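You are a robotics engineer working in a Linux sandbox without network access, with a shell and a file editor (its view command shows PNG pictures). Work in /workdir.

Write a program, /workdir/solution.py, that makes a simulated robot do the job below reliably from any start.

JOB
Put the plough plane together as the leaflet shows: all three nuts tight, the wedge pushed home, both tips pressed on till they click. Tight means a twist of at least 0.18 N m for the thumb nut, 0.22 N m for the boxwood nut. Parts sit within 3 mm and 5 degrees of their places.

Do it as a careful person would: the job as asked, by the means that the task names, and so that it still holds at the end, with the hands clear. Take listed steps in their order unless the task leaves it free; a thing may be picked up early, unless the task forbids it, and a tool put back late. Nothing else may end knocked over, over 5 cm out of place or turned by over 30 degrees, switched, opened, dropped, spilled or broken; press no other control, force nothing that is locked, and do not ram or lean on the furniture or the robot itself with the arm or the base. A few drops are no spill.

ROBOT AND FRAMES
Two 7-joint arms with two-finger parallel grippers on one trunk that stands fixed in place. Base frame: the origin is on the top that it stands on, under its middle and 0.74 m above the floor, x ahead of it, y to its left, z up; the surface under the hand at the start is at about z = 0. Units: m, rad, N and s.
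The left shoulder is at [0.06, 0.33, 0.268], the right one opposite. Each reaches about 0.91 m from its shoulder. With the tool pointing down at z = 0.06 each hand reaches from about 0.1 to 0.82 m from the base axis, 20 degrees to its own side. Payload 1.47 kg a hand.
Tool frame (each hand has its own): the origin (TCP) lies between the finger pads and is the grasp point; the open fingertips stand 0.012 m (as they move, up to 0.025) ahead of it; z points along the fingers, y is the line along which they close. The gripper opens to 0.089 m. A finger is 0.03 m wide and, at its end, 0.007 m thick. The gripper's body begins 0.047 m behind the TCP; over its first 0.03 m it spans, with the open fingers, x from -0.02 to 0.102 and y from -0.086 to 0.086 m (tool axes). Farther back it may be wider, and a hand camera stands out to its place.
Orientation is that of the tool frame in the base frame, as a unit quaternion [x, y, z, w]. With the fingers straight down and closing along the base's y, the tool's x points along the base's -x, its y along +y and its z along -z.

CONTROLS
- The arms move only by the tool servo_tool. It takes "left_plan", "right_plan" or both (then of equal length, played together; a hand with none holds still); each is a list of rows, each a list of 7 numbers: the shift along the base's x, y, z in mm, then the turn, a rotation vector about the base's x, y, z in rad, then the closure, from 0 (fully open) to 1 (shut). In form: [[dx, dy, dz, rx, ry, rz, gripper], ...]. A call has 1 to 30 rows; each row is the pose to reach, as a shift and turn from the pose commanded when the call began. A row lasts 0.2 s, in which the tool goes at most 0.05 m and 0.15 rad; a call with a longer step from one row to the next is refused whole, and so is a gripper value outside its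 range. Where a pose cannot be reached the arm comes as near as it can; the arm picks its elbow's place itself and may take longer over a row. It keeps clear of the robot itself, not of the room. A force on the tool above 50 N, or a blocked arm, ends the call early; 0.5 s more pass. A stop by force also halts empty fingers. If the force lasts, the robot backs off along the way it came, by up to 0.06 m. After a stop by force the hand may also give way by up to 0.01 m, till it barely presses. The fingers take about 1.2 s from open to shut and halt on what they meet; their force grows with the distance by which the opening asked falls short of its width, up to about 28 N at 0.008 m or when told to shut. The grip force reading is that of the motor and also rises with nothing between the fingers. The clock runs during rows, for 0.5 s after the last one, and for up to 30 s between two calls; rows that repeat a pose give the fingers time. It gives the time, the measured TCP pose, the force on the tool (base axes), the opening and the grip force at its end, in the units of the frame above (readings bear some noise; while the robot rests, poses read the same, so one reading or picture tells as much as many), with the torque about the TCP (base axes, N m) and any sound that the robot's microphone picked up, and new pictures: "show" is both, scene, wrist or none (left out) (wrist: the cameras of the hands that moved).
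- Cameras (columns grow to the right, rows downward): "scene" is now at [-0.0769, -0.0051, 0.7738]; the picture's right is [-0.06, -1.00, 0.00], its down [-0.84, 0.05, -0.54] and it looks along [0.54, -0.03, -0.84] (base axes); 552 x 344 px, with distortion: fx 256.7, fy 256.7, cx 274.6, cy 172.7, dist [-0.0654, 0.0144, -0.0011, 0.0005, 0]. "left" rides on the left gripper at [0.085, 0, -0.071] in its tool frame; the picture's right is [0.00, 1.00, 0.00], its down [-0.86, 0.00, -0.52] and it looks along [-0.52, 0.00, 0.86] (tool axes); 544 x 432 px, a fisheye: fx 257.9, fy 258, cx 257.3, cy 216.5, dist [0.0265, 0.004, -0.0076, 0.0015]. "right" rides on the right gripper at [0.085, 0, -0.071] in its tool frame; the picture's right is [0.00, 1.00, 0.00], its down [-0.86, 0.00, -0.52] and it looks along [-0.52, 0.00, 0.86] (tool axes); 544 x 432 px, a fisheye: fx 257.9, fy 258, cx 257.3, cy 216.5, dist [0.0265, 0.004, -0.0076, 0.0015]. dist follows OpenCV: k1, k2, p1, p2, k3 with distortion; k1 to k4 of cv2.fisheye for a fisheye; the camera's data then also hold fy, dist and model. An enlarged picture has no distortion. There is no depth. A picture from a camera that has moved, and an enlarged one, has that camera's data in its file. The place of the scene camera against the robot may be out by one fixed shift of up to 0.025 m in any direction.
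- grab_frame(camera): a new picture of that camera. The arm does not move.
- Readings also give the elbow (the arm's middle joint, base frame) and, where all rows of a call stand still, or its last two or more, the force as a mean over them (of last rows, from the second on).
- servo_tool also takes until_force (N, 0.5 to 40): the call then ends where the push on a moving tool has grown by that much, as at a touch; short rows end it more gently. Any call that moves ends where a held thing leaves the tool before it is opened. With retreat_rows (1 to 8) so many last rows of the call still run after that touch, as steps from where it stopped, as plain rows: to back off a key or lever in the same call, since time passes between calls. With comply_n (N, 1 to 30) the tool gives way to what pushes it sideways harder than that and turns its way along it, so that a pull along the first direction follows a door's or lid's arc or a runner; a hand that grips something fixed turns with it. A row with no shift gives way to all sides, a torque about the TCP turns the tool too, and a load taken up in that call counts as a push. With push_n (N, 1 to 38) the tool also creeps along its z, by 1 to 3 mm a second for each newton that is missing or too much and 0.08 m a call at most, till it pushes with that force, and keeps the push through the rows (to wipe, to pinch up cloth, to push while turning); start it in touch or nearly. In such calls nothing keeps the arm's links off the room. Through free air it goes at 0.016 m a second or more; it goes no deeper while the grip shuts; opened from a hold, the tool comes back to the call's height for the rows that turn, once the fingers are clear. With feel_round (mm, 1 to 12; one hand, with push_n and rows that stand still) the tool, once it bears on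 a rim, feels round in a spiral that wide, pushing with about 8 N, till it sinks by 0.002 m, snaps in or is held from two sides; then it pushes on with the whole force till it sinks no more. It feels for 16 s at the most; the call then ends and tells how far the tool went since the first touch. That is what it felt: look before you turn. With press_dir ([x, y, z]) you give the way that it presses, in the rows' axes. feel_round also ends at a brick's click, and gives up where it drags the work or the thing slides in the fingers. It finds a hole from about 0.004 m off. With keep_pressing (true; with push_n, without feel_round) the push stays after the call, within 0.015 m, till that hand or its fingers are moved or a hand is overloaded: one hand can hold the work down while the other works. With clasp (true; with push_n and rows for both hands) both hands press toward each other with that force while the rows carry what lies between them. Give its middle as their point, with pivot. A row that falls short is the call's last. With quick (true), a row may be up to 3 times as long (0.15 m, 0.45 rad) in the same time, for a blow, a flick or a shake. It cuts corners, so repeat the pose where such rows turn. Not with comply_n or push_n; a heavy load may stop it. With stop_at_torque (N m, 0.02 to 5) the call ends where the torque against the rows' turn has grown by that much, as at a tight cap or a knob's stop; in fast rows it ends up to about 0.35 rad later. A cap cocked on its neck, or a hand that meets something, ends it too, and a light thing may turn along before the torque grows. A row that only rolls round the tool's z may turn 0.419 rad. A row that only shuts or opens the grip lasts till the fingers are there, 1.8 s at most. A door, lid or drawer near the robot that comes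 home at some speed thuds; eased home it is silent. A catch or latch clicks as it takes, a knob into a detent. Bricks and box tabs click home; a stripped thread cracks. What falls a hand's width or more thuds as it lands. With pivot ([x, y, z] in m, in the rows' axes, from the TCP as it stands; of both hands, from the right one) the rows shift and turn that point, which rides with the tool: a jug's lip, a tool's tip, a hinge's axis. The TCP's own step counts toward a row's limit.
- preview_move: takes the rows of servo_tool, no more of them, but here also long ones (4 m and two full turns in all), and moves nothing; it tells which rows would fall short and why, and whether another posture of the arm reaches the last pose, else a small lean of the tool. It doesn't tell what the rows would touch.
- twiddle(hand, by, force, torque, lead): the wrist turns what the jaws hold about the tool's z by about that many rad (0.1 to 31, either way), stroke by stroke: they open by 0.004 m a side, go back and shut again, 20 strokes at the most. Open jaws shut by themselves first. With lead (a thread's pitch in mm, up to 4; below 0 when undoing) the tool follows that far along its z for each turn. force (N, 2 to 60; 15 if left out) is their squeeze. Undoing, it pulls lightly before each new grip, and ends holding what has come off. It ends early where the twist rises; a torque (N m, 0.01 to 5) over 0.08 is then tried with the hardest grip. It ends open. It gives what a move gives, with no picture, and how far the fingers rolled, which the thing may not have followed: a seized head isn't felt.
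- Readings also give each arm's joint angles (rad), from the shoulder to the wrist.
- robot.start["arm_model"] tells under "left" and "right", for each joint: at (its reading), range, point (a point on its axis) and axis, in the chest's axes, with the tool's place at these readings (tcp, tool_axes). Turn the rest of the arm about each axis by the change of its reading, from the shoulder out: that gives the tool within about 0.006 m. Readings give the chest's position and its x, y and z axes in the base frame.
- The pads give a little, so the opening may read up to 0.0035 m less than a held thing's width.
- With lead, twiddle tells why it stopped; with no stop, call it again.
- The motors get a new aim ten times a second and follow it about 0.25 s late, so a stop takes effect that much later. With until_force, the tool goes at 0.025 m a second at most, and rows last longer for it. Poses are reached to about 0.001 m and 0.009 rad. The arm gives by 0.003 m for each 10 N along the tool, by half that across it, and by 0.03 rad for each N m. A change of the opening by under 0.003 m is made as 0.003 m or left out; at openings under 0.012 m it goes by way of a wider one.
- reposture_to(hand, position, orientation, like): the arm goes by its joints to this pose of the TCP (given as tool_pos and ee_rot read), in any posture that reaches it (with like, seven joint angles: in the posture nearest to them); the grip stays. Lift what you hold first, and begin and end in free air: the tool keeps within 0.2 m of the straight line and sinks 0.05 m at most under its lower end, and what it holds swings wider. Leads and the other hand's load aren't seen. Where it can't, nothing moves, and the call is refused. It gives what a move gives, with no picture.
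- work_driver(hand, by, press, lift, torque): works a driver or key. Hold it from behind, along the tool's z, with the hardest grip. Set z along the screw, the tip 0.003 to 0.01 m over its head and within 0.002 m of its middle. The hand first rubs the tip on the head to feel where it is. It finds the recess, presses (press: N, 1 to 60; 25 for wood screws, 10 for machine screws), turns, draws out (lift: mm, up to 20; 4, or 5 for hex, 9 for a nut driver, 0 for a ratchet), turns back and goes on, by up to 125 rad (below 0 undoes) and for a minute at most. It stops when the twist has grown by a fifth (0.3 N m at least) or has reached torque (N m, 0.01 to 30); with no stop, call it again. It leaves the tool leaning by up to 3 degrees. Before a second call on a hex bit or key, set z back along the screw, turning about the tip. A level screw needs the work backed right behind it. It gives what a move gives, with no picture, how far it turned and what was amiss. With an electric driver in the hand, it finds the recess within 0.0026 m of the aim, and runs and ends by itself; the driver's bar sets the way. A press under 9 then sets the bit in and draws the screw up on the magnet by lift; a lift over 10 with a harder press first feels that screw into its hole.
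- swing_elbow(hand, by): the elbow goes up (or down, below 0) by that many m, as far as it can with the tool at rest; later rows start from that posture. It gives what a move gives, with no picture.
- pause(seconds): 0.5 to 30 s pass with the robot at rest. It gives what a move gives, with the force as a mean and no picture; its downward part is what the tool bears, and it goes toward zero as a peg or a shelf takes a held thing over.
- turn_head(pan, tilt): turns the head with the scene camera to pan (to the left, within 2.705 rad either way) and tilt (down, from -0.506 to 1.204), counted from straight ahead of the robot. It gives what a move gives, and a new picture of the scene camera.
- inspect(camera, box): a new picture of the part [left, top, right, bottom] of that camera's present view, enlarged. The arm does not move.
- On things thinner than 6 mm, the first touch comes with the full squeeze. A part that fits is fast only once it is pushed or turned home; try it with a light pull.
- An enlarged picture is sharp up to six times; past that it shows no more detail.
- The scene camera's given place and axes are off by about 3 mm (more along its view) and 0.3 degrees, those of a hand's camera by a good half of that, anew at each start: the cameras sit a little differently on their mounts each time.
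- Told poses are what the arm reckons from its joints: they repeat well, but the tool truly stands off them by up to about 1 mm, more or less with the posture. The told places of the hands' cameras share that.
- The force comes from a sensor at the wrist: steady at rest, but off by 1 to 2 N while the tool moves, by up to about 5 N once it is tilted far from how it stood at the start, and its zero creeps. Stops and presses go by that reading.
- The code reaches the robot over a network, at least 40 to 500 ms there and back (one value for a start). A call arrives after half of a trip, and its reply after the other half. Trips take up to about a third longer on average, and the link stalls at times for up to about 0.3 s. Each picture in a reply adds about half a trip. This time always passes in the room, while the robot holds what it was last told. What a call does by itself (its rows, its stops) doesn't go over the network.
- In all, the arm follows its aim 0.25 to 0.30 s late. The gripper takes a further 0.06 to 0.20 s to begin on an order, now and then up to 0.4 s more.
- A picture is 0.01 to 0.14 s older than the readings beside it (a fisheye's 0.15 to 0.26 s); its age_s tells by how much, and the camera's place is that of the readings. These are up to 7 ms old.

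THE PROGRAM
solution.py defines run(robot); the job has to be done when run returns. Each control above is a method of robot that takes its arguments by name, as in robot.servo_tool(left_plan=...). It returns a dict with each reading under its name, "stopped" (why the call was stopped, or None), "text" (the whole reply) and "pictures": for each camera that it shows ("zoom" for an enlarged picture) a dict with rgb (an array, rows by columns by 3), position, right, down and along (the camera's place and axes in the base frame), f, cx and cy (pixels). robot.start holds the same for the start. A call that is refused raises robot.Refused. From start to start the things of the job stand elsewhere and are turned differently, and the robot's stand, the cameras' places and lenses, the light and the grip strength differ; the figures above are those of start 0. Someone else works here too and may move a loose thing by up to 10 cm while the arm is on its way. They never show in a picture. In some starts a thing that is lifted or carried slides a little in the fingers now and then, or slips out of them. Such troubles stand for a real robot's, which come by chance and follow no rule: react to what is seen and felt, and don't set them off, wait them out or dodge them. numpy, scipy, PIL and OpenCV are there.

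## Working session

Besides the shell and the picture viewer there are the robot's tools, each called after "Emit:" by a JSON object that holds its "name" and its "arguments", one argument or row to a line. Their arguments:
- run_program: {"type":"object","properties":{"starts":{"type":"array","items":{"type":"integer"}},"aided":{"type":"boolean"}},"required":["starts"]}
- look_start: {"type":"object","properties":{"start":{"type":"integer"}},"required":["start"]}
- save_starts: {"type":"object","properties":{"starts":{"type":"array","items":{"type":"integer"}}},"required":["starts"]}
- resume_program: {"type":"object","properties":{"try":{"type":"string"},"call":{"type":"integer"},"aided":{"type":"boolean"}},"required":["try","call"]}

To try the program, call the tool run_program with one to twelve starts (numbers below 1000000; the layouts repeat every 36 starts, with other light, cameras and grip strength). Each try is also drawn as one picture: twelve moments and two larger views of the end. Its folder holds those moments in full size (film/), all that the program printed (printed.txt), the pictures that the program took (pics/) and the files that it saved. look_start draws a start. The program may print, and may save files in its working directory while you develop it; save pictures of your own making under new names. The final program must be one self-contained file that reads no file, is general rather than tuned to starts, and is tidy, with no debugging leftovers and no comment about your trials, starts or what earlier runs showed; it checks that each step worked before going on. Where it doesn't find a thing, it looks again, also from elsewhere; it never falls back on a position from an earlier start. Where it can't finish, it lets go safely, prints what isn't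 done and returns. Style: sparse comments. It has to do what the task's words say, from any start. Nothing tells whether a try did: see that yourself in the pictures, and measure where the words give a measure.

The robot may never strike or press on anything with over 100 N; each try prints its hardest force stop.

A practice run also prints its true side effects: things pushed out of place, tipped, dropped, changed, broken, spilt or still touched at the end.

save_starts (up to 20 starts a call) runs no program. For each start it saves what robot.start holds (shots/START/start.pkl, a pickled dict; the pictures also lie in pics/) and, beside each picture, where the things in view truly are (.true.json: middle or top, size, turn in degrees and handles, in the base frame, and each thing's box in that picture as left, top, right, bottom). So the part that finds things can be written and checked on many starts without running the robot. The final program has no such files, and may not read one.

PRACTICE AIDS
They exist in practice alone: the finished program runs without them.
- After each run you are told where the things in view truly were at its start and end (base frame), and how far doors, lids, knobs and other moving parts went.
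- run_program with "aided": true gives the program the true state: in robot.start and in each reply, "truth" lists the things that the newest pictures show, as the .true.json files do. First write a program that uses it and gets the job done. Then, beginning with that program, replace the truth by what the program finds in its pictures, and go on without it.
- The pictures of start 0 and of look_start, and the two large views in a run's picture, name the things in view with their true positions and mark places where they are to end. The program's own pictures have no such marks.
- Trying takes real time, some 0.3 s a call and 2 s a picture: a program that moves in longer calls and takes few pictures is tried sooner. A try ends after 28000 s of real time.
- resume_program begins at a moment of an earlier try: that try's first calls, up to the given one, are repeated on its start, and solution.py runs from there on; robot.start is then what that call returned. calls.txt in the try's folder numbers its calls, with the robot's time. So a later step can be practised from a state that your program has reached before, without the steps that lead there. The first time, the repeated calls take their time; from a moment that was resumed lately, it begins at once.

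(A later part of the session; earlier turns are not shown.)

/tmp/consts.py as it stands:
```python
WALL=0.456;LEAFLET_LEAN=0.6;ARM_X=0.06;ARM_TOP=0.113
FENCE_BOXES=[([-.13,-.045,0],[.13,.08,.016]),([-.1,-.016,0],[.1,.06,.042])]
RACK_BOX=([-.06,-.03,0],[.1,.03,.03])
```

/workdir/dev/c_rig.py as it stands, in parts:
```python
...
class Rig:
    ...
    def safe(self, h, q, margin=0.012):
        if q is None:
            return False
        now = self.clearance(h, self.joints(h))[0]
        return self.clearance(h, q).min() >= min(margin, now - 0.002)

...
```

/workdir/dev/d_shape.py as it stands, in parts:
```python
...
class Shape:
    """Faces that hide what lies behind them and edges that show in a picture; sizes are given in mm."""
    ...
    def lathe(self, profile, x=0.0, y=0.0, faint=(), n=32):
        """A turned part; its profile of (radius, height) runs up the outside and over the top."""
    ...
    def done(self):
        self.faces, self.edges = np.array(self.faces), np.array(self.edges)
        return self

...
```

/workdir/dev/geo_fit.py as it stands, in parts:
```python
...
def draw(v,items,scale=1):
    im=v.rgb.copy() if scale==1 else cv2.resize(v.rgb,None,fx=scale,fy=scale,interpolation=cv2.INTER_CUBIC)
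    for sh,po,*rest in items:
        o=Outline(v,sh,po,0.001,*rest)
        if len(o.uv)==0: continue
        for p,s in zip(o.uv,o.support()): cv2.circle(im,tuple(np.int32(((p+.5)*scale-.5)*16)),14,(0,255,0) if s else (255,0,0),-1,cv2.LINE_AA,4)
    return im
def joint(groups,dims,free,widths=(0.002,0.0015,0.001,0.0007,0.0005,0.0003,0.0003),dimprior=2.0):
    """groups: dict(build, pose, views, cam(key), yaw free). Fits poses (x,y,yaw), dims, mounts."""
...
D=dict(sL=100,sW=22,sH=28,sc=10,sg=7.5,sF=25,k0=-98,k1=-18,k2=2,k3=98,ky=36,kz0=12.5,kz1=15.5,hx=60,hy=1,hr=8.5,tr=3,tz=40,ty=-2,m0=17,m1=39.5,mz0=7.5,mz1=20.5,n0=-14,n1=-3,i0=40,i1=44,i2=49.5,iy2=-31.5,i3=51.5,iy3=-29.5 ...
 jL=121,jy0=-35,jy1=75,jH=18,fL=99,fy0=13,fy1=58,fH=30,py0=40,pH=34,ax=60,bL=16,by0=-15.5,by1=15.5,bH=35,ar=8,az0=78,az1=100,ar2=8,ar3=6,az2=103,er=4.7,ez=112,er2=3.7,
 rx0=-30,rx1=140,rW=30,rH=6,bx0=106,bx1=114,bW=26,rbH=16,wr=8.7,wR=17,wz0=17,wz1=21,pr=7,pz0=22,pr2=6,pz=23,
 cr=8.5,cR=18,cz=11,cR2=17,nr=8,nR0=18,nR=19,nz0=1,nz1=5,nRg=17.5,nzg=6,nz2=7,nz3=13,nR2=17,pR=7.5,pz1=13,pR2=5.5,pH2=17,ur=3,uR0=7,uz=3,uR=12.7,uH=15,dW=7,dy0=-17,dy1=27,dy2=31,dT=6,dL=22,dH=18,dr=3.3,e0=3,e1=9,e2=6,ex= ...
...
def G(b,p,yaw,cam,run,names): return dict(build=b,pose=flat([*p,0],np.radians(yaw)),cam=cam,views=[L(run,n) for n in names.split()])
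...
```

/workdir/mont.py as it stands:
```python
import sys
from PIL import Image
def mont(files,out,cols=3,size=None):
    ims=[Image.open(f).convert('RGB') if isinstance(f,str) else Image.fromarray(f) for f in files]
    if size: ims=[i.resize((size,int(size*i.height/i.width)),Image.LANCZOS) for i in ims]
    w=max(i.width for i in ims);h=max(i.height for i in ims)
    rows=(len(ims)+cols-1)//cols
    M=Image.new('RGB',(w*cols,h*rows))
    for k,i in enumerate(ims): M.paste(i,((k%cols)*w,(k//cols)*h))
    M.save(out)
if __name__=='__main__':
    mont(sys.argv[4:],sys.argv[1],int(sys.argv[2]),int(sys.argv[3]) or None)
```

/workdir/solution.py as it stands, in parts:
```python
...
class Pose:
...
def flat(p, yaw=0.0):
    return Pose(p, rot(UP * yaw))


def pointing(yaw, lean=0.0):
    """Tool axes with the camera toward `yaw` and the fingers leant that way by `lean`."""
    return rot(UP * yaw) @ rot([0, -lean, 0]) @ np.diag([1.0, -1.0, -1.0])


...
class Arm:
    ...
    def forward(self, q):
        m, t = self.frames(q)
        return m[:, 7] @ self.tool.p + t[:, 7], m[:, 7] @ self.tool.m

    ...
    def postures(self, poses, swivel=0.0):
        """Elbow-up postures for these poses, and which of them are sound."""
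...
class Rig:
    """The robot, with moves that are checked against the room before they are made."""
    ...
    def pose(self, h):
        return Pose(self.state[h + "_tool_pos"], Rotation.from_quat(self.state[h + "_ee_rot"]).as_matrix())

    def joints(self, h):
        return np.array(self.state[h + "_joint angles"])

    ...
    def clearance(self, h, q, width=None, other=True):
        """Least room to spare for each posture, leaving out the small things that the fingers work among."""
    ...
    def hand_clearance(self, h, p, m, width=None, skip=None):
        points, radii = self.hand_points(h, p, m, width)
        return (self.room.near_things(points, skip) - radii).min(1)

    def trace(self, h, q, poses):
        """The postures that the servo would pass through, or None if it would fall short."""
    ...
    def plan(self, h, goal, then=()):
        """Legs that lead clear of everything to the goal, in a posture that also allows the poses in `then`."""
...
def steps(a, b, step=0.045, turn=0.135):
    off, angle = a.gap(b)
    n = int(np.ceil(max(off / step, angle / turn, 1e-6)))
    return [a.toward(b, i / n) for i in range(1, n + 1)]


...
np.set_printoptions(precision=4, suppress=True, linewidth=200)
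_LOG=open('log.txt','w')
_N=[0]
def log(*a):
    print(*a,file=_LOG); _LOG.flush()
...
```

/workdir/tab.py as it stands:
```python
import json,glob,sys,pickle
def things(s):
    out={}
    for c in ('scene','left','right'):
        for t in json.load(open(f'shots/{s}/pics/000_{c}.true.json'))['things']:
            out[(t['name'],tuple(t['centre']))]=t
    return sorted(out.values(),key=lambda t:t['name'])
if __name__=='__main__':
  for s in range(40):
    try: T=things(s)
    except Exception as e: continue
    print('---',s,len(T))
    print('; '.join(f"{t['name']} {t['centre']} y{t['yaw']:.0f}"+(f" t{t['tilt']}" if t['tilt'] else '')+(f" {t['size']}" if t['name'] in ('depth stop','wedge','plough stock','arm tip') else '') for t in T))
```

```bash
cd /workdir; python3 - <<'E'
import pickle,sys
sys.path.insert(0,'.')
src=open('solution.py').read().replace("_LOG=open('log.txt','w')","_LOG=open('/tmp/log.txt','w')")
exec(src)
class R: start=pickle.load(open('shots/28/start.pkl','rb'))
g=Rig(R)
g.room.fence=flat([0.5,-0.035,0],np.pi); g.room.leaflet=flat([0.493,-0.26,0],np.pi)
goal=Pose([0.35,-0.22,0.35],pointing(0.5))
h='right'
q,ok=g.arms[h].postures([goal],0.45)
sw=np.linspace(g.joints(h),q[0],20)
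print(g.clearance(h,sw))
print(g.hand_clearance(h,*g.arms[h].forward(sw)))
print(g.plan(h,goal))
print(g.trace(h,g.joints(h),steps(g.pose(h),g.pose(h))))
E
python3 tab.py | head -60
```

```text
[-0.     -0.0016 -0.0025 -0.0027 -0.0022 -0.0008  0.0013  0.0041  0.0078  0.0123  0.0175  0.0236  0.0304  0.0379  0.0462  0.0552  0.0648  0.075   0.0858  0.0971]
[0.1808 0.1893 0.1971 0.2049 0.2128 0.2208 0.2287 0.2365 0.2442 0.2517 0.2589 0.2658 0.2724 0.2786 0.2844 0.2834 0.2807 0.2774 0.2734 0.2688]
None
[[ 0.808  -0.2901 -0.3606  2.1252 -0.1062  1.2886 -2.6507]]
--- 0 13
arm tip [0.605, 0.191, 0.009] y164 [0.015, 0.015, 0.017]; boxwood nut [0.631, -0.142, 0.008] y112; boxwood nut [0.67, 0.168, 0.008] y92; brass washer [0.695, -0.035, 0.019] y0; brass washer [0.75, -0.035, 0.019] y0; depth stop [0.709, 0.167, 0.009] y-152 [0.044, 0.048, 0.018]; leaflet [0.596, 0.364, 0.133] y3; plough fence [0.5, 0.056, 0.061] y0; plough stock [0.263, -0.154, 0.02] y114 [0.2, 0.068, 0.04]; spacer collar [0.521, -0.037, 0.006] y-166; spacer collar [0.48, -0.15, 0.006] y-21; thumb nut [0.793, -0.181, 0.008] y29; wedge [0.143, 0.099, 0.006] y92 [0.094, 0.021, 0.011]
--- 1 14
arm tip [0.729, -0.181, 0.009] y-129 [0.015, 0.015, 0.017]; arm tip [0.505, 0.158, 0.009] y123 [0.015, 0.015, 0.017]; boxwood nut [0.82, 0.17, 0.008] y123; boxwood nut [0.642, 0.037, 0.008] y174; brass washer [0.695, -0.035, 0.019] y0; brass washer [0.75, -0.035, 0.019] y0; depth stop [0.679, -0.074, 0.015] y-129 t16 [0.044, 0.048, 0.018]; leaflet [0.422, 0.35, 0.133] y0; plough fence [0.5, 0.056, 0.061] y0; plough stock [0.301, 0.102, 0.02] y106 [0.2, 0.068, 0.04]; spacer collar [0.554, -0.058, 0.006] y138; spacer collar [0.291, -0.198, 0.006] y-130; thumb nut [0.569, 0.161, 0.008] y-22; wedge [0.384, -0.094, 0.006] y62 [0.094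, 0.021, 0.011]
--- 2 14
arm tip [0.266, -0.077, 0.009] y-89 [0.015, 0.015, 0.017]; arm tip [0.441, 0.019, 0.009] y44 [0.015, 0.015, 0.017]; boxwood nut [0.121, 0.113, 0.008] y94; boxwood nut [0.112, 0.205, 0.008] y-116; brass washer [0.205, 0.035, 0.019] y-180; brass washer [0.15, 0.035, 0.019] y180; depth stop [0.129, -0.128, 0.015] y158 t29 [0.044, 0.048, 0.018]; leaflet [0.383, -0.343, 0.133] y176; plough fence [0.4, -0.056, 0.061] y180; plough stock [0.781, -0.008, 0.02] y-13 [0.2, 0.068, 0.04]; spacer collar [0.498, -0.166, 0.006] y-98; spacer collar [0.301, -0.135, 0.006] y-168; thumb nut [0.14, -0.16, 0.008] y67; wedge [0.681, -0.192, 0.006] y99 [0.094, 0.021, 0.011]
--- 3 14
arm tip [0.398, -0.214, 0.009] y-27 [0.015, 0.015, 0.017]; arm tip [0.412, 0.041, 0.009] y-157 [0.015, 0.015, 0.017]; boxwood nut [0.273, -0.106, 0.008] y38; boxwood nut [0.246, 0.223, 0.008] y-9; brass washer [0.255, 0.035, 0.019] y-180; brass washer [0.2, 0.035, 0.019] y180; depth stop [0.129, -0.066, 0.009] y-15 [0.044, 0.048, 0.018]; leaflet [0.398, -0.367, 0.133] y-178; plough fence [0.45, -0.056, 0.061] y180; plough stock [0.58, 0.176, 0.02] y151 [0.2, 0.068, 0.04]; spacer collar [0.628, 0.022, 0.006] y-104; spacer collar [0.779, -0.185, 0.006] y-48; thumb nut [0.272, -0.203, 0.008] y148; wedge [0.798, 0.046, 0.006] y160 [0.094, 0.021, 0.011]
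--- 4 14
arm tip [0.589, -0.246, 0.009] y74 [0.015, 0.015, 0.017]; arm tip [0.361, 0.012, 0.009] y177 [0.015, 0.015, 0.017]; boxwood nut [0.76, 0.153, 0.008] y-166; boxwood nut [0.692, 0.038, 0.008] y-53; brass washer [0.695, -0.035, 0.019] y0; brass washer [0.75, -0.035, 0.019] y0; depth stop [0.607, -0.07, 0.009] y-4 [0.044, 0.048, 0.018]; leaflet [0.54, 0.358, 0.133] y1; plough fence [0.5, 0.056, 0.061] y0; plough stock [0.43, -0.171, 0.02] y-112 [0.2, 0.068, 0.04]; spacer collar [0.289, 0.025, 0.006] y-89; spacer collar [0.25, -0.117, 0.006] y54; thumb nut [0.551, 0.185, 0.008] y-29; wedge [0.429, 0.161, 0.006] y26 [0.094, 0.021, 0.011]
--- 5 14
arm tip [0.283, 0.099, 0.009] y7 [0.015, 0.015, 0.017]; arm tip [0.553, -0.13, 0.009] y-59 [0.015, 0.015, 0.017]; boxwood nut [0.385, -0.198, 0.008] y64; boxwood nut [0.421, 0.102, 0.008] y120; brass washer [0.305, 0.035, 0.019] y-180; brass washer [0.25, 0.035, 0.019] y180; depth stop [0.324, -0.09, 0.009] y53 [0.044, 0.048, 0.018]; leaflet [0.424, -0.366, 0.133] y-177; plough fence [0.5, -0.056, 0.061] y180; plough stock [0.772, 0.188, 0.02] y23 [0.2, 0.068, 0.04]; spacer collar [0.725, -0.201, 0.006] y-35; spacer collar [0.577, 0.164, 0.006] y-139; thumb nut [0.211, -0.082, 0.008] y-69; wedge [0.742, -0.068, 0.006] y-72 [0.094, 0.021, 0.011]
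--- 6 14
arm tip [0.222, -0.204, 0.009] y63 [0.015, 0.015, 0.017]; arm tip [0.389, 0.088, 0.009] y83 [0.015, 0.015, 0.017]; boxwood nut [0.315, -0.066, 0.008] y177; boxwood nut [0.132, 0.072, 0.008] y-83; brass washer [0.305, 0.035, 0.019] y-180; brass washer [0.25, 0.035, 0.019] y-180; depth stop [0.342, -0.151, 0.009] y-138 [0.044, 0.048, 0.018]; leaflet [0.554, -0.352, 0.133] y-174; plough fence [0.5, -0.056, 0.061] y-180; plough stock [0.854, 0.125, 0.02] y80 [0.2, 0.068, 0.04]; spacer collar [0.404, 0.025, 0.006] y-73; spacer collar [0.718, -0.091, 0.006] y130; thumb nut [0.178, -0.093, 0.008] y17; wedge [0.652, 0.028, 0.006] y-123 [0.094, 0.021, 0.011]
--- 7 14
arm tip [0.265, -0.08, 0.009] y67 [0.015, 0.015, 0.017]; arm tip [0.361, -0.206, 0.009] y99 [0.015, 0.015, 0.017]; boxwood nut [0.324, 0.06, 0.008] y-72; boxwood nut [0.229, -0.154, 0.008] y166; brass washer [0.255, 0.035, 0.019] y-180; brass washer [0.2, 0.035, 0.019] y180; depth stop [0.2, -0.095, 0.009] y-113 [0.044, 0.048, 0.018]; leaflet [0.39, -0.372, 0.133] y178; plough fence [0.45, -0.056, 0.061] y180; plough stock [0.738, 0.075, 0.02] y178 [0.2, 0.068, 0.04]; spacer collar [0.613, -0.043, 0.006] y104; spacer collar [0.575, -0.158, 0.006] y78; thumb nut [0.177, -0.234, 0.008] y-84; wedge [0.491, 0.099, 0.006] y-74 [0.094, 0.021, 0.011]
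--- 8 14
arm tip [0.399, 0.196, 0.009] y165 [0.015, 0.015, 0.017]; arm tip [0.652, -0.137, 0.009] y-143 [0.015, 0.015, 0.017]; boxwood nut [0.482, 0.189, 0.008] y90; boxwood nut [0.745, 0.272, 0.008] y95; brass washer [0.695, -0.035, 0.019] y0; brass washer [0.75, -0.035, 0.019] y0; depth stop [0.698, 0.282, 0.014] y-161 t23 [0.044, 0.048, 0.018]; leaflet [0.415, 0.362, 0.133] y-3; plough fence [0.5, 0.056, 0.061] y0; plough stock [0.206, 0.157, 0.02] y151 [0.2, 0.068, 0.04]; spacer collar [0.266, 0.007, 0.006] y-114; spacer collar [0.237, -0.06, 0.006] y10; thumb nut [0.695, 0.116, 0.008] y117; wedge [0.507, -0.044, 0.006] y-8 [0.094, 0.021, 0.011]
--- 9 14
arm tip [0.307, -0.022, 0.009] y-152 [0.015, 0.015, 0.017]; arm tip [0.363, 0.109, 0.009] y91 [0.015, 0.015, 0.017]; boxwood nut [0.429, 0.154, 0.008] y94; boxwood nut [0.313, -0.207, 0.008] y-147; brass washer [0.305, 0.035, 0.019] y-180; brass washer [0.25, 0.035, 0.019] y-180; depth stop [0.393, 0.121, 0.014] y8 t23 [0.044, 0.048, 0.018]; leaflet [0.55, -0.376, 0.133] y-179; plough fence [0.5, -0.056, 0.061] y-180; plough stock [0.559, 0.156, 0.02] y-102 [0.2, 0.068, 0.04]; spacer collar [0.665, 0.03, 0.006] y26; spacer collar [0.694, 0.149, 0.006] y65; thumb nut [0.048, -0.061, 0.008] y4; wedge [0.798, -0.149, 0.006] y-158 [0.094, 0.021, 0.011]
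--- 10 14
arm tip [0.083, -0.149, 0.009] y-133 [0.015, 0.015, 0.017]; arm tip [0.411, -0.21, 0.009] y157 [0.015, 0.015, 0.017]; boxwood nut [0.304, 0.167, 0.008] y-83; boxwood nut [0.094, -0.001, 0.008] y104; brass washer [0.305, 0.035, 0.019] y-180; brass washer [0.25, 0.035, 0.019] y-180; depth stop [0.34, 0.041, 0.017] y-131 t19 [0.044, 0.048, 0.018]; leaflet [0.447, -0.351, 0.133] y178; plough fence [0.5, -0.056, 0.061] y-180; plough stock [0.732, 0.12, 0.02] y-17 [0.2, 0.068, 0.04]; spacer collar [0.379, 0.02, 0.006] y-171; spacer collar [0.53, 0.082, 0.006] y-135; thumb nut [0.229, -0.15, 0.008] y89; wedge [0.597, -0.137, 0.006] y-2 [0.094, 0.021, 0.011]
--- 11 14
arm tip [0.387, 0.061, 0.009] y16 [0.015, 0.015, 0.017]; arm tip [0.199, 0.13, 0.009] y144 [0.015, 0.015, 0.017]; boxwood nut [0.439, 0.116, 0.008] y65; boxwood nut [0.327, -0.151, 0.008] y73; brass washer [0.305, 0.035, 0.019] y-180; brass washer [0.25, 0.035, 0.019] y-180; depth stop [0.205, 0.105, 0.009] y-119 [0.044, 0.048, 0.018]; leaflet [0.424, -0.359, 0.133] y-176; plough fence [0.5, -0.056, 0.061] y-180; plough stock [0.732, 0.013, 0.02] y-83 [0.2, 0.068, 0.04]; spacer collar [0.539, -0.197, 0.006] y-169; spacer collar [0.634, -0.133, 0.006] y112; thumb nut [0.138, -0.067, 0.008] y-99; wedge [0.876, -0.156, 0.006] y-121 [0.094, 0.021, 0.011]
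--- 12 14
arm tip [0.375, -0.193, 0.009] y167 [0.015, 0.015, 0.017]; arm tip [0.244, -0.185, 0.009] y-160 [0.015, 0.015, 0.017]; boxwood nut [0.417, 0.074, 0.008] y172; boxwood nut [0.325, -0.066, 0.008] y-115; brass washer [0.305, 0.035, 0.019] y-180; brass washer [0.25, 0.035, 0.019] y-180; depth stop [0.237, 0.111, 0.009] y-54 [0.044, 0.048, 0.018]; leaflet [0.533, -0.35, 0.133] y-179; plough fence [0.5, -0.056, 0.061] y-180; plough stock [0.627, 0.185, 0.02] y-32 [0.2, 0.068, 0.04]; spacer collar [0.668, -0.169, 0.006] y-100; spacer collar [0.688, 0.008, 0.006] y-27; thumb nut [0.213, -0.075, 0.008] y-149; wedge [0.497, -0.151, 0.006] y141 [0.094, 0.021, 0.011]
--- 13 14
arm tip [0.395, -0.075, 0.009] y163 [0.015, 0.015, 0.017]; arm tip [0.524, -0.215, 0.009] y43 [0.015, 0.015, 0.017]; boxwood nut [0.53, 0.136, 0.008] y-159; boxwood nut [0.341, -0.034, 0.008] y179; brass washer [0.355, 0.035, 0.019] y-180; brass washer [0.3, 0.035, 0.019] y180; depth stop [0.504, 0.068, 0.009] y10 [0.044, 0.048, 0.018]; leaflet [0.465, -0.356, 0.133] y-179; plough fence [0.55, -0.056, 0.061] y180; plough stock [0.729, 0.215, 0.02] y37 [0.2, 0.068, 0.04]; spacer collar [0.663, -0.214, 0.006] y109; spacer collar [0.571, 0.042, 0.006] y125; thumb nut [0.348, -0.212, 0.008] y159; wedge [0.787, -0.035, 0.006] y-179 [0.094, 0.021, 0.011]
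--- 14 14
arm tip [0.48, -0.212, 0.009] y-172 [0.015, 0.015, 0.017]; arm tip [0.624, -0.19, 0.009] y151 [0.015, 0.015, 0.017]; boxwood nut [0.273, -0.058, 0.008] y158; boxwood nut [0.197, -0.15, 0.008] y76; brass washer [0.255, 0.035, 0.019] y-180; brass washer [0.2, 0.035, 0.019] y-180; depth stop [0.345, -0.15, 0.009] y20 [0.044, 0.048, 0.018]; leaflet [0.37, -0.375, 0.133] y180; plough fence [0.45, -0.056, 0.061] y-180; plough stock [0.722, 0.008, 0.02] y11 [0.2, 0.068, 0.04]; spacer collar [0.591, 0.205, 0.006] y-40; spacer collar [0.559, 0.041, 0.006] y4; thumb nut [0.471, 0.127, 0.008] y-98; wedge [0.457, -0.148, 0.006] y-150 [0.094, 0.021, 0.011]
--- 15 14
arm tip [0.377, 0.117, 0.009] y107 [0.015, 0.015, 0.017]; arm tip [0.292, -0.068, 0.009] y124 [0.015, 0.015, 0.017]; boxwood nut [0.7, -0.073, 0.008] y-143; boxwood nut [0.182, -0.218, 0.008] y-87; brass washer [0.355, 0.035, 0.019] y-180; brass washer [0.3, 0.035, 0.019] y-180; depth stop [0.278, -0.095, 0.009] y76 [0.044, 0.048, 0.018]; leaflet [0.562, -0.373, 0.133] y-178; plough fence [0.55, -0.056, 0.061] y-180; plough stock [0.739, 0.111, 0.02] y138 [0.2, 0.068, 0.04]; spacer collar [0.715, -0.183, 0.006] y-35; spacer collar [0.836, -0.146, 0.006] y134; thumb nut [0.367, -0.114, 0.008] y145; wedge [0.501, -0.206, 0.006] y-66 [0.094, 0.021, 0.011]
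--- 16 14
arm tip [0.381, 0.198, 0.009] y-60 [0.015, 0.015, 0.017]; arm tip [0.531, -0.219, 0.009] y57 [0.015, 0.015, 0.017]; boxwood nut [0.434, -0.184, 0.008] y-7; boxwood nut [0.549, 0.068, 0.008] y-67; brass washer [0.305, 0.035, 0.019] y-180; brass washer [0.25, 0.035, 0.019] y180; depth stop [0.399, 0.127, 0.009] y-86 [0.044, 0.048, 0.018]; leaflet [0.511, -0.368, 0.133] y177; plough fence [0.5, -0.056, 0.061] y180; plough stock [0.854, 0.028, 0.02] y-113 [0.2, 0.068, 0.04]; spacer collar [0.647, -0.074, 0.006] y-50; spacer collar [0.6, -0.17, 0.006] y37; thumb nut [0.333, -0.075, 0.008] y153; wedge [0.674, -0.192, 0.006] y-67 [0.094, 0.021, 0.011]
--- 17 14
arm tip [0.738, -0.093, 0.009] y162 [0.015, 0.015, 0.017]; arm tip [0.57, -0.081, 0.009] y-43 [0.015, 0.015, 0.017]; boxwood nut [0.413, -0.091, 0.008] y-174; boxwood nut [0.507, -0.056, 0.008] y152; brass washer [0.695, -0.035, 0.019] y0; brass washer [0.75, -0.035, 0.019] y0; depth stop [0.797, -0.013, 0.026] y-105 [0.044, 0.048, 0.018]; leaflet [0.499, 0.35, 0.133] y0; plough fence [0.5, 0.056, 0.061] y0; plough stock [0.228, 0.185, 0.02] y-95 [0.2, 0.068, 0.04]; spacer collar [0.098, 0.008, 0.006] y-149; spacer collar [0.32, 0.018, 0.006] y-74; thumb nut [0.732, 0.157, 0.008] y-23; wedge [0.491, 0.168, 0.006] y19 [0.094, 0.021, 0.011]
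--- 18 14
arm tip [0.606, 0.021, 0.009] y-116 [0.015, 0.015, 0.017]; arm tip [0.385, 0.021, 0.009] y-143 [0.015, 0.015, 0.017]; boxwood nut [0.276, -0.121, 0.008] y91; boxwood nut [0.301, 0.125, 0.008] y42; brass washer [0.305, 0.035, 0.019] y-180; brass washer [0.25, 0.035, 0.019] y-180; depth stop [0.486, 0.108, 0.009] y110 [0.044, 0.048, 0.018]; leaflet [0.451, -0.363, 0.133] y-176; plough fence [0.5, -0.056, 0.061] y-180; plough stock [0.841, 0.084, 0.02] y24 [0.2, 0.068, 0.04]; spacer collar [0.699, -0.172, 0.006] y-19; spacer collar [0.577, 0.193, 0.006] y15; thumb nut [0.372, -0.128, 0.008] y83; wedge [0.777, -0.062, 0.006] y-14 [0.094, 0.021, 0.011]
--- 19 14
arm tip [0.272, -0.093, 0.009] y-116 [0.015, 0.015, 0.017]; arm tip [0.457, -0.145, 0.009] y-22 [0.015, 0.015, 0.017]; boxwood nut [0.363, -0.195, 0.008] y126; boxwood nut [0.377, 0.048, 0.008] y18; brass washer [0.305, 0.035, 0.019] y-180; brass washer [0.25, 0.035, 0.019] y180; depth stop [0.149, 0.118, 0.009] y153 [0.044, 0.048, 0.018]; leaflet [0.459, -0.373, 0.133] y180; plough fence [0.5, -0.056, 0.061] y180; plough stock [0.724, 0.016, 0.02] y119 [0.2, 0.068, 0.04]; spacer collar [0.596, -0.186, 0.006] y-88; spacer collar [0.448, 0.1, 0.006] y91; thumb nut [0.263, -0.162, 0.008] y12; wedge [0.701, -0.189, 0.006] y-59 [0.094, 0.021, 0.011]
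--- 20 14
arm tip [0.265, -0.232, 0.009] y-41 [0.015, 0.015, 0.017]; arm tip [0.174, -0.088, 0.009] y-166 [0.015, 0.015, 0.017]; boxwood nut [0.44, 0.096, 0.008] y121; boxwood nut [0.59, -0.145, 0.008] y-98; brass washer [0.305, 0.035, 0.019] y-180; brass washer [0.25, 0.035, 0.019] y180; depth stop [0.242, 0.129, 0.009] y-57 [0.044, 0.048, 0.018]; leaflet [0.51, -0.365, 0.133] y-180; plough fence [0.5, -0.056, 0.061] y180; plough stock [0.582, 0.108, 0.02] y-73 [0.2, 0.068, 0.04]; spacer collar [0.717, 0.028, 0.006] y40; spacer collar [0.808, -0.047, 0.006] y175; thumb nut [0.252, -0.052, 0.008] y-177; wedge [0.489, -0.171, 0.006] y-59 [0.094, 0.021, 0.011]
--- 21 14
arm tip [0.246, -0.02, 0.009] y107 [0.015, 0.015, 0.017]; arm tip [0.155, -0.291, 0.009] y37 [0.015, 0.015, 0.017]; boxwood nut [0.223, -0.108, 0.008] y171; boxwood nut [0.051, 0.112, 0.008] y-35; brass washer [0.205, 0.035, 0.019] y-180; brass washer [0.15, 0.035, 0.019] y-180; depth stop [0.328, 0.026, 0.009] y-37 [0.044, 0.048, 0.018]; leaflet [0.468, -0.372, 0.133] y-178; plough fence [0.4, -0.056, 0.061] y-180; plough stock [0.743, -0.115, 0.02] y104 [0.2, 0.068, 0.04]; spacer collar [0.556, 0.02, 0.006] y-92; spacer collar [0.564, 0.243, 0.006] y158; thumb nut [0.21, -0.196, 0.008] y-38; wedge [0.302, -0.204, 0.006] y-131 [0.094, 0.021, 0.011]
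--- 22 14
arm tip [0.08, -0.128, 0.009] y82 [0.015, 0.015, 0.017]; arm tip [0.559, -0.151, 0.009] y-146 [0.015, 0.015, 0.017]; boxwood nut [0.218, -0.155, 0.008] y-17; boxwood nut [0.468, -0.141, 0.008] y12; brass washer [0.305, 0.035, 0.019] y-180; brass washer [0.25, 0.035, 0.019] y-180; depth stop [0.376, -0.145, 0.009] y150 [0.044, 0.048, 0.018]; leaflet [0.528, -0.343, 0.133] y-172; plough fence [0.5, -0.056, 0.061] y-180; plough stock [0.715, 0.113, 0.02] y85 [0.2, 0.068, 0.04]; spacer collar [0.833, -0.048, 0.006] y105; spacer collar [0.516, 0.097, 0.006] y4; thumb nut [0.337, 0.159, 0.008] y168; wedge [0.606, 0.114, 0.006] y79 [0.094, 0.021, 0.011]
--- 23 14
arm tip [0.376, -0.143, 0.009] y-73 [0.015, 0.015, 0.017]; arm tip [0.161, -0.04, 0.009] y-35 [0.015, 0.015, 0.017]; boxwood nut [0.389, 0.162, 0.008] y70; boxwood nut [0.175, -0.127, 0.008] y45; brass washer [0.305, 0.035, 0.019] y-180; brass washer [0.25, 0.035, 0.019] y-180; depth stop [0.316, -0.106, 0.009] y-113 [0.044, 0.048, 0.018]; leaflet [0.519, -0.371, 0.133] y-177; plough fence [0.5, -0.056, 0.061] y-180; plough stock [0.806, 0.01, 0.02] y100 [0.2, 0.068, 0.04]; spacer collar [0.453, -0.201, 0.006] y-62; spacer collar [0.587, 0.104, 0.006] y-21; thumb nut [0.243, -0.131, 0.008] y-69; wedge [0.433, 0.056, 0.006] y-111 [0.094, 0.021, 0.011]
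--- 24 14
arm tip [0.216, 0.211, 0.009] y-58 [0.015, 0.015, 0.017]; arm tip [0.289, 0.195, 0.009] y-164 [0.015, 0.015, 0.017]; boxwood nut [0.034, 0.108, 0.008] y-121; boxwood nut [0.312, 0.048, 0.008] y71; brass washer [0.191, 0.099, 0.019] y-135; brass washer [0.152, 0.06, 0.019] y-135; depth stop [0.258, 0.247, 0.009] y-64 [0.044, 0.048, 0.018]; leaflet [0.591, -0.052, 0.133] y-135; plough fence [0.393, 0.173, 0.061] y-135; plough stock [0.471, 0.409, 0.02] y54 [0.2, 0.068, 0.04]; spacer collar [0.531, 0.162, 0.006] y-35; spacer collar [0.526, 0.079, 0.006] y-61; thumb nut [0.28, -0.079, 0.008] y164; wedge [0.578, 0.314, 0.006] y178 [0.094, 0.021, 0.011]
--- 25 14
arm tip [0.32, -0.189, 0.009] y120 [0.015, 0.015, 0.017]; arm tip [0.532, 0.024, 0.009] y37 [0.015, 0.015, 0.017]; boxwood nut [0.461, -0.204, 0.008] y-169; boxwood nut [0.214, -0.246, 0.008] y70; brass washer [0.305, 0.035, 0.019] y-180; brass washer [0.25, 0.035, 0.019] y-180; depth stop [0.367, 0.023, 0.009] y107 [0.044, 0.048, 0.018]; leaflet [0.535, -0.371, 0.133] y-179; plough fence [0.5, -0.056, 0.061] y-180; plough stock [0.861, 0.005, 0.02] y-28 [0.2, 0.068, 0.04]; spacer collar [0.532, 0.082, 0.006] y-81; spacer collar [0.712, -0.096, 0.006] y65; thumb nut [0.183, -0.049, 0.008] y112; wedge [0.652, -0.154, 0.006] y-79 [0.094, 0.021, 0.011]
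--- 26 14
arm tip [0.753, 0.066, 0.009] y-168 [0.015, 0.015, 0.017]; arm tip [0.547, 0.155, 0.009] y114 [0.015, 0.015, 0.017]; boxwood nut [0.452, 0.165, 0.008] y47; boxwood nut [0.658, 0.052, 0.008] y-165; brass washer [0.595, -0.035, 0.019] y0; brass washer [0.65, -0.035, 0.019] y0; depth stop [0.508, -0.123, 0.009] y150 [0.044, 0.048, 0.018]; leaflet [0.397, 0.364, 0.133] y4; plough fence [0.4, 0.056, 0.061] y0; plough stock [0.312, -0.112, 0.02] y178 [0.2, 0.068, 0.04]; spacer collar [0.19, -0.218, 0.006] y-34; spacer collar [0.254, 0.112, 0.006] y146; thumb nut [0.581, 0.034, 0.008] y-135; wedge [0.146, 0.051, 0.006] y88 [0.094, 0.021, 0.011]
--- 27 14
arm tip [0.451, -0.166, 0.009] y-113 [0.015, 0.015, 0.017]; arm tip [0.379, 0.02, 0.009] y176 [0.015, 0.015, 0.017]; boxwood nut [0.174, 0.122, 0.008] y-89; boxwood nut [0.22, -0.027, 0.008] y-153; brass washer [0.305, 0.035, 0.019] y-180; brass washer [0.25, 0.035, 0.019] y180; depth stop [0.272, -0.179, 0.009] y-115 [0.044, 0.048, 0.018]; leaflet [0.495, -0.342, 0.133] y-177; plough fence [0.5, -0.056, 0.061] y180; plough stock [0.75, 0.138, 0.02] y6 [0.2, 0.068, 0.04]; spacer collar [0.614, 0.039, 0.006] y-108; spacer collar [0.776, -0.052, 0.006] y60; thumb nut [0.366, -0.166, 0.008] y-81; wedge [0.559, -0.163, 0.006] y-12 [0.094, 0.021, 0.011]
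--- 28 14
arm tip [0.439, -0.137, 0.009] y116 [0.015, 0.015, 0.017]; arm tip [0.301, 0.104, 0.009] y177 [0.015, 0.015, 0.017]; boxwood nut [0.15, -0.088, 0.008] y-86; boxwood nut [0.24, -0.022, 0.008] y75; brass washer [0.305, 0.035, 0.019] y-180; brass washer [0.25, 0.035, 0.019] y-180; depth stop [0.329, -0.2, 0.009] y-145 [0.044, 0.048, 0.018]; leaflet [0.493, -0.357, 0.133] y178; plough fence [0.5, -0.056, 0.061] y-180; plough stock [0.689, 0.094, 0.02] y80 [0.2, 0.068, 0.04]; spacer collar [0.725, -0.13, 0.006] y-55; spacer collar [0.805, -0.215, 0.006] y145; thumb nut [0.399, 0.107, 0.008] y10; wedge [0.479, 0.103, 0.006] y-104 [0.094, 0.021, 0.011]
--- 29 14
arm tip [0.432, 0.148, 0.009] y44 [0.015, 0.015, 0.017]; arm tip [0.404, -0.128, 0.009] y127 [0.015, 0.015, 0.017]; boxwood nut [0.186, -0.228, 0.008] y85; boxwood nut [0.271, -0.042, 0.008] y-18; brass washer [0.305, 0.035, 0.019] y-180; brass washer [0.25, 0.035, 0.019] y180; depth stop [0.436, 0.027, 0.021] y-7 [0.044, 0.048, 0.018]; leaflet [0.491, -0.375, 0.133] y179; plough fence [0.5, -0.056, 0.061] y180; plough stock [0.749, -0.078, 0.02] y32 [0.2, 0.068, 0.04]; spacer collar [0.352, -0.151, 0.006] y60; spacer collar [0.425, 0.033, 0.006] y128; thumb nut [0.354, 0.123, 0.008] y30; wedge [0.49, -0.198, 0.006] y-40 [0.094, 0.021, 0.011]Exception ignored on flushing sys.stdout:
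BrokenPipeError: [Errno 32] Broken pipe
```

```bash
cd /workdir; sed -i 's/now - 0.002)/now - 0.006)/' dev/c_rig.py solution.py; cp /tmp/consts.py dev/old_consts.py; sed -n '/^def run/,$p' solution.py > dev/old_photo_run.py; grep -n CAMP solution.py | head -3
```

```text
468:CAMP=vec(0.085,0,-0.0703)
472:        x=g.pose(h); d=x.inv()(P)-CAMP; v=vec(d[1],-.8559*d[0]-.5172*d[2],-.5172*d[0]+.8559*d[2])
```

Emit:
{"name": "run_program", "arguments": {
  "starts": [28]
}}

```text
start 28: the program ran to its end; ended at 128 s after 62 calls; force stops 0; side effects: none; picture: runs/011_start28/film.png
truly, at the start (base frame, m): plough stock middle [0.689, 0.094, 0.02], turned 80.0 degrees; wedge middle [0.479, 0.103, 0.006], turned -104.0 degrees; depth stop middle [0.329, -0.2, 0.009], turned -145.0 degrees; spacer collar middle [0.725, -0.13, 0.006], turned -55.0 degrees; brass washer middle [0.305, 0.035, 0.019], turned -180.0 degrees; spacer collar middle [0.805, -0.215, 0.006], turned 145.0 degrees; brass washer middle [0.25, 0.035, 0.019], turned -180.0 degrees; thumb nut middle [0.399, 0.107, 0.008], turned 10.0 degrees; boxwood nut middle [0.15, -0.088, 0.008], turned -86.0 degrees; arm tip middle [0.439, -0.137, 0.009], turned 116.0 degrees; boxwood nut middle [0.24, -0.022, 0.008], turned 75.0 degrees; arm tip middle [0.301, 0.104, 0.009], turned 177.0 degrees; leaflet middle [0.493, -0.357, 0.133], turned 178.0 degrees; plough fence middle [0.5, -0.056, 0.061], turned -180.0 degrees
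truly, at the end (base frame, m): plough stock middle [0.689, 0.094, 0.02], turned 80.0 degrees; wedge middle [0.479, 0.103, 0.006], turned -104.0 degrees; depth stop middle [0.329, -0.2, 0.009], turned -145.0 degrees; spacer collar middle [0.725, -0.13, 0.006], turned -55.0 degrees; brass washer middle [0.305, 0.035, 0.019], turned -180.0 degrees; spacer collar middle [0.805, -0.215, 0.006], turned 145.0 degrees; brass washer middle [0.25, 0.035, 0.019], turned -180.0 degrees; thumb nut middle [0.399, 0.107, 0.008], turned 10.0 degrees; boxwood nut middle [0.15, -0.088, 0.008], turned -86.0 degrees; arm tip middle [0.439, -0.137, 0.009], turned 116.0 degrees; boxwood nut middle [0.24, -0.022, 0.008], turned 75.0 degrees; arm tip middle [0.301, 0.104, 0.009], turned 177.0 degrees; plough fence middle [0.5, -0.056, 0.061], turned -180.0 degrees; leaflet middle [0.493, -0.357, 0.133], turned 178.0 degrees
```

```bash
cd /workdir; ls runs/011_start28 | tr '\n' ' '; cat runs/011_start28/printed.txt; cd runs/011_start28; python3 ../../mont.py /tmp/m1.png 3 400 fi_a.png fi_b.png fi_c.png fi_d.png fi_e.png tip_-70.png
```

```text
arm_-160.pkl arm_-160.png arm_-90.pkl arm_-90.png arm_0.pkl arm_0.png arm_90.pkl arm_90.png calls.txt fence_-90.pkl fence_-90.png fence_0.pkl fence_0.png fence_90.pkl fence_90.png fi_a.pkl fi_a.png fi_b.pkl fi_b.png fi_c.pkl fi_c.png fi_d.pkl fi_d.png fi_e.pkl fi_e.png film film.png log.txt nut_-160.pkl nut_-160.png nut_-70.pkl nut_-70.png nut_60.pkl nut_60.png pics printed.txt solution.py thumb_-160.pkl thumb_-160.png thumb_-70.pkl thumb_-70.png thumb_60.pkl thumb_60.png tip_-160.pkl tip_-160.png tip_-70.pkl tip_-70.png tip_60.pkl tip_60.png wash_-160.pkl wash_-160.png wash_-70.pkl wash_-70.png wash_60.pkl wash_60.png wedge_-160.pkl wedge_-160.png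 wedge_-70.pkl wedge_-70.png wedge_60.pkl wedge_60.png 
```

View /tmp/m1.png

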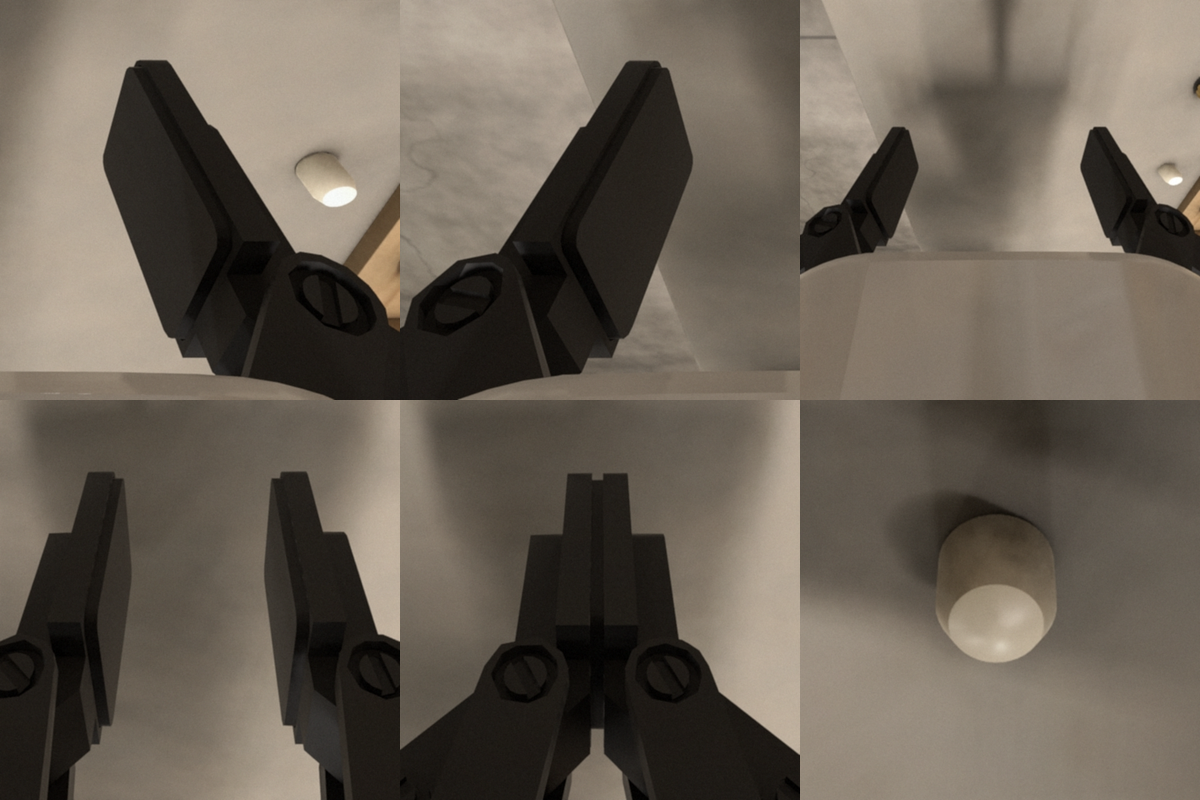

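```bash
cd /workdir; cat > dev/geo_fit2.py <<'E'
import sys; sys.argv=['x']
src=open('dev/geo_fit.py').read().split("if __name__")[0]; exec(src)
C='011_start28'
def nut(d): return Shape().lathe([(d['nr'],0),(d['nR'],0),(d['nR'],d['nz1']),(d['nRg'],d['nz1']+.1),(d['nRg'],d['nz2']-.1),(d['nR'],d['nz2']),(d['nR'],d['nz3']),(d['nR2'],16),(d['nr'],16),(d['nr'],0)]).done()
D.update(nr=8.3,nR=19,nz1=5,nz2=7,nRg=17.8,nz3=14,nR2=17,pR=7.5,pz1=14,pR2=5.5,pH2=17,uR=13,uz=5,uH=15,ur=3.35,e0=4.4,e1=9.1,ex=20.8,e2=6.4,ec=37,eR=10.4,eH=11,
 jL=122,jy0=-36,jy1=76,jH=20,fL=100,fy0=14,fy1=58,fH=28,py0=40,pH=32,bL=16,by0=-16,by1=16,bH=36,az0=78.5,az1=101,az2=104.8,er=4.5,rH=8,bx0=105,bx1=115,rbH=17,wr=8.5,wR=18,pr=7.4)
def names(n,az=(-160,-70,60)): return ' '.join(f'{n}_{a}' for a in az)
groups=[G(tip,(.301,.104),0,'A',C,names('tip')),G(thumb,(.399,.107),0,'A',C,names('thumb')),G(wedge,(.479,.103),76,'A',C,names('wedge')),G(rack,(.305,.035),180,'A',C,names('wash')),G(nut,(.24,-.022),0,'A',C,names('nut')),
 G(fence,(.5,-.035),180,'A',C,names('arm',(-160,-90,0,90))+' '+names('fence',(90,0,-90)))]
for g in groups:
    g['pose'],sc=fit(g['views'],g['build'](D),g['pose'],0.003,0.03 if g['build'] is wedge else 0); print(sc)
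free=[k for k in D if any(np.abs(g['build']({**D,k:D[k]+.01}).edges-g['build'](D).edges).max()>0 if g['build']({**D,k:D[k]+.01}).edges.shape==g['build'](D).edges.shape else False for g in groups)]
m=joint(groups,D,free,widths=(0.0015,0.001,0.001,0.0007,0.0005,0.0003,0.0003),dimprior=0.7)
pickle.dump((D,m['A'].p,m['A'].m),open('/tmp/D2.pkl','wb'))
ims=[draw(v,[(g['build'](D),g['pose'])]) for g in groups for v in g['views']]
mont([ims[i] for i in(0,4,7,10,13,15,16,19,21)],'/tmp/m1.png',3,450)
E
time python3 dev/geo_fit2.py
```

```text
0.2716049382716049
0.24196277495769883
0.45348837209302323
0.4170319348778961
0.30375612411540553
0.3955189226840028
A mount mm [ 0.09  1.08 -3.24] deg [ 0.13  0.21 -0.09]
jL=122.37(0.13), jy0=-36.14(0.05), jy1=76.51(0.09), jH=19.31(0.14), fL=99.80(0.11), fy0=13.77(0.04), fy1=58.22(0.08), fH=27.58(0.14), py0=40.30(0.05), pH=32.51(0.13), ax=60.05(0.06), bL=15.80(0.03), by0=-15.31(0.05), by1=15.86(0.05), bH=38.32(0.12), ar=7.95(0.02), az0=79.54(0.08), az1=101.22(0.06), ar2=7.97(0.03), ar3=5.95(0.03), az2=105.24(0.07), er=4.44(0.02), ez=113.07(0.06), er2=4.47(0.03), rx0=-29.94(0.05), rx1=140.00(0.70), rW=29.92(0.05), rH=8.39(0.12), bx0=105.00(0.70), bx1=115.00(0.70), bW=26.00(0.70), rbH=17.00(0.70), wr=8.50(0.02), wR=17.86(0.03), wz0=21.72(0.11), wz1=21.72(0.11), pr=7.20(0.05), pz0=21.51(0.16), pr2=7.25(0.02), pz=23.72(0.11), nr=9.41(0.04), nR=18.33(0.03), nz1=5.69(0.09), nRg=17.80(0.70), nz2=5.69(0.09), nz3=15.75(0.07), nR2=18.38(0.03), pR=7.82(0.03), pz1=11.30(0.17), pR2=6.05(0.03), pH2=15.34(0.10), ur=3.30(0.03), uR0=7.00(0.70), uz=5.37(0.16), uR=12.96(0.03), uH=15.41(0.12), e0=4.20(0.04), e1=9.04(0.04), e2=5.94(0.09), ex=20.67(0.13), ec=36.91(0.12), eR=10.31(0.03), eH=11.34(0.08)
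view shifts [-0.02  0.13  0.01  0.    0.11  0.07  0.02 -0.23  0.12 -0.04  0.08  0.02  0.23 -0.04 -0.1  -0.19 -0.04  0.08  0.43  0.05  0.29 -0.44  0.17  0.17  0.01 -0.22  0.13  0.06 -0.15  0.16 -0.05  0.11 -0.08
 -0.01  0.04 -0.03 -0.39  0.17 -0.27  0.22 -0.72 -0.46  0.17  0.55 -0.42  0.42 -0.02  0.44 -0.1   0.08  0.07 -0.08 -0.33  0.02 -0.23  0.18 -0.05  0.09 -0.11 -0.08 -0.1   0.48 -0.12  0.   -0.28  0.04]
tip [302.07 104.24  -0.  ] 1.8246312519471264
thumb [399.67 106.81  -0.  ] 1.4761802424920705
wedge [479.89 102.77   0.  ] 76.10546682833085
rack [306.13  34.96  -0.  ] -179.87008857314422
nut [240.78 -22.64  -0.  ] 0.0535095279659638
fence [500.83 -34.97  -0.  ] -179.86355622699148
real	0m41.374s
user	0m47.558s
sys	0m0.968s
```

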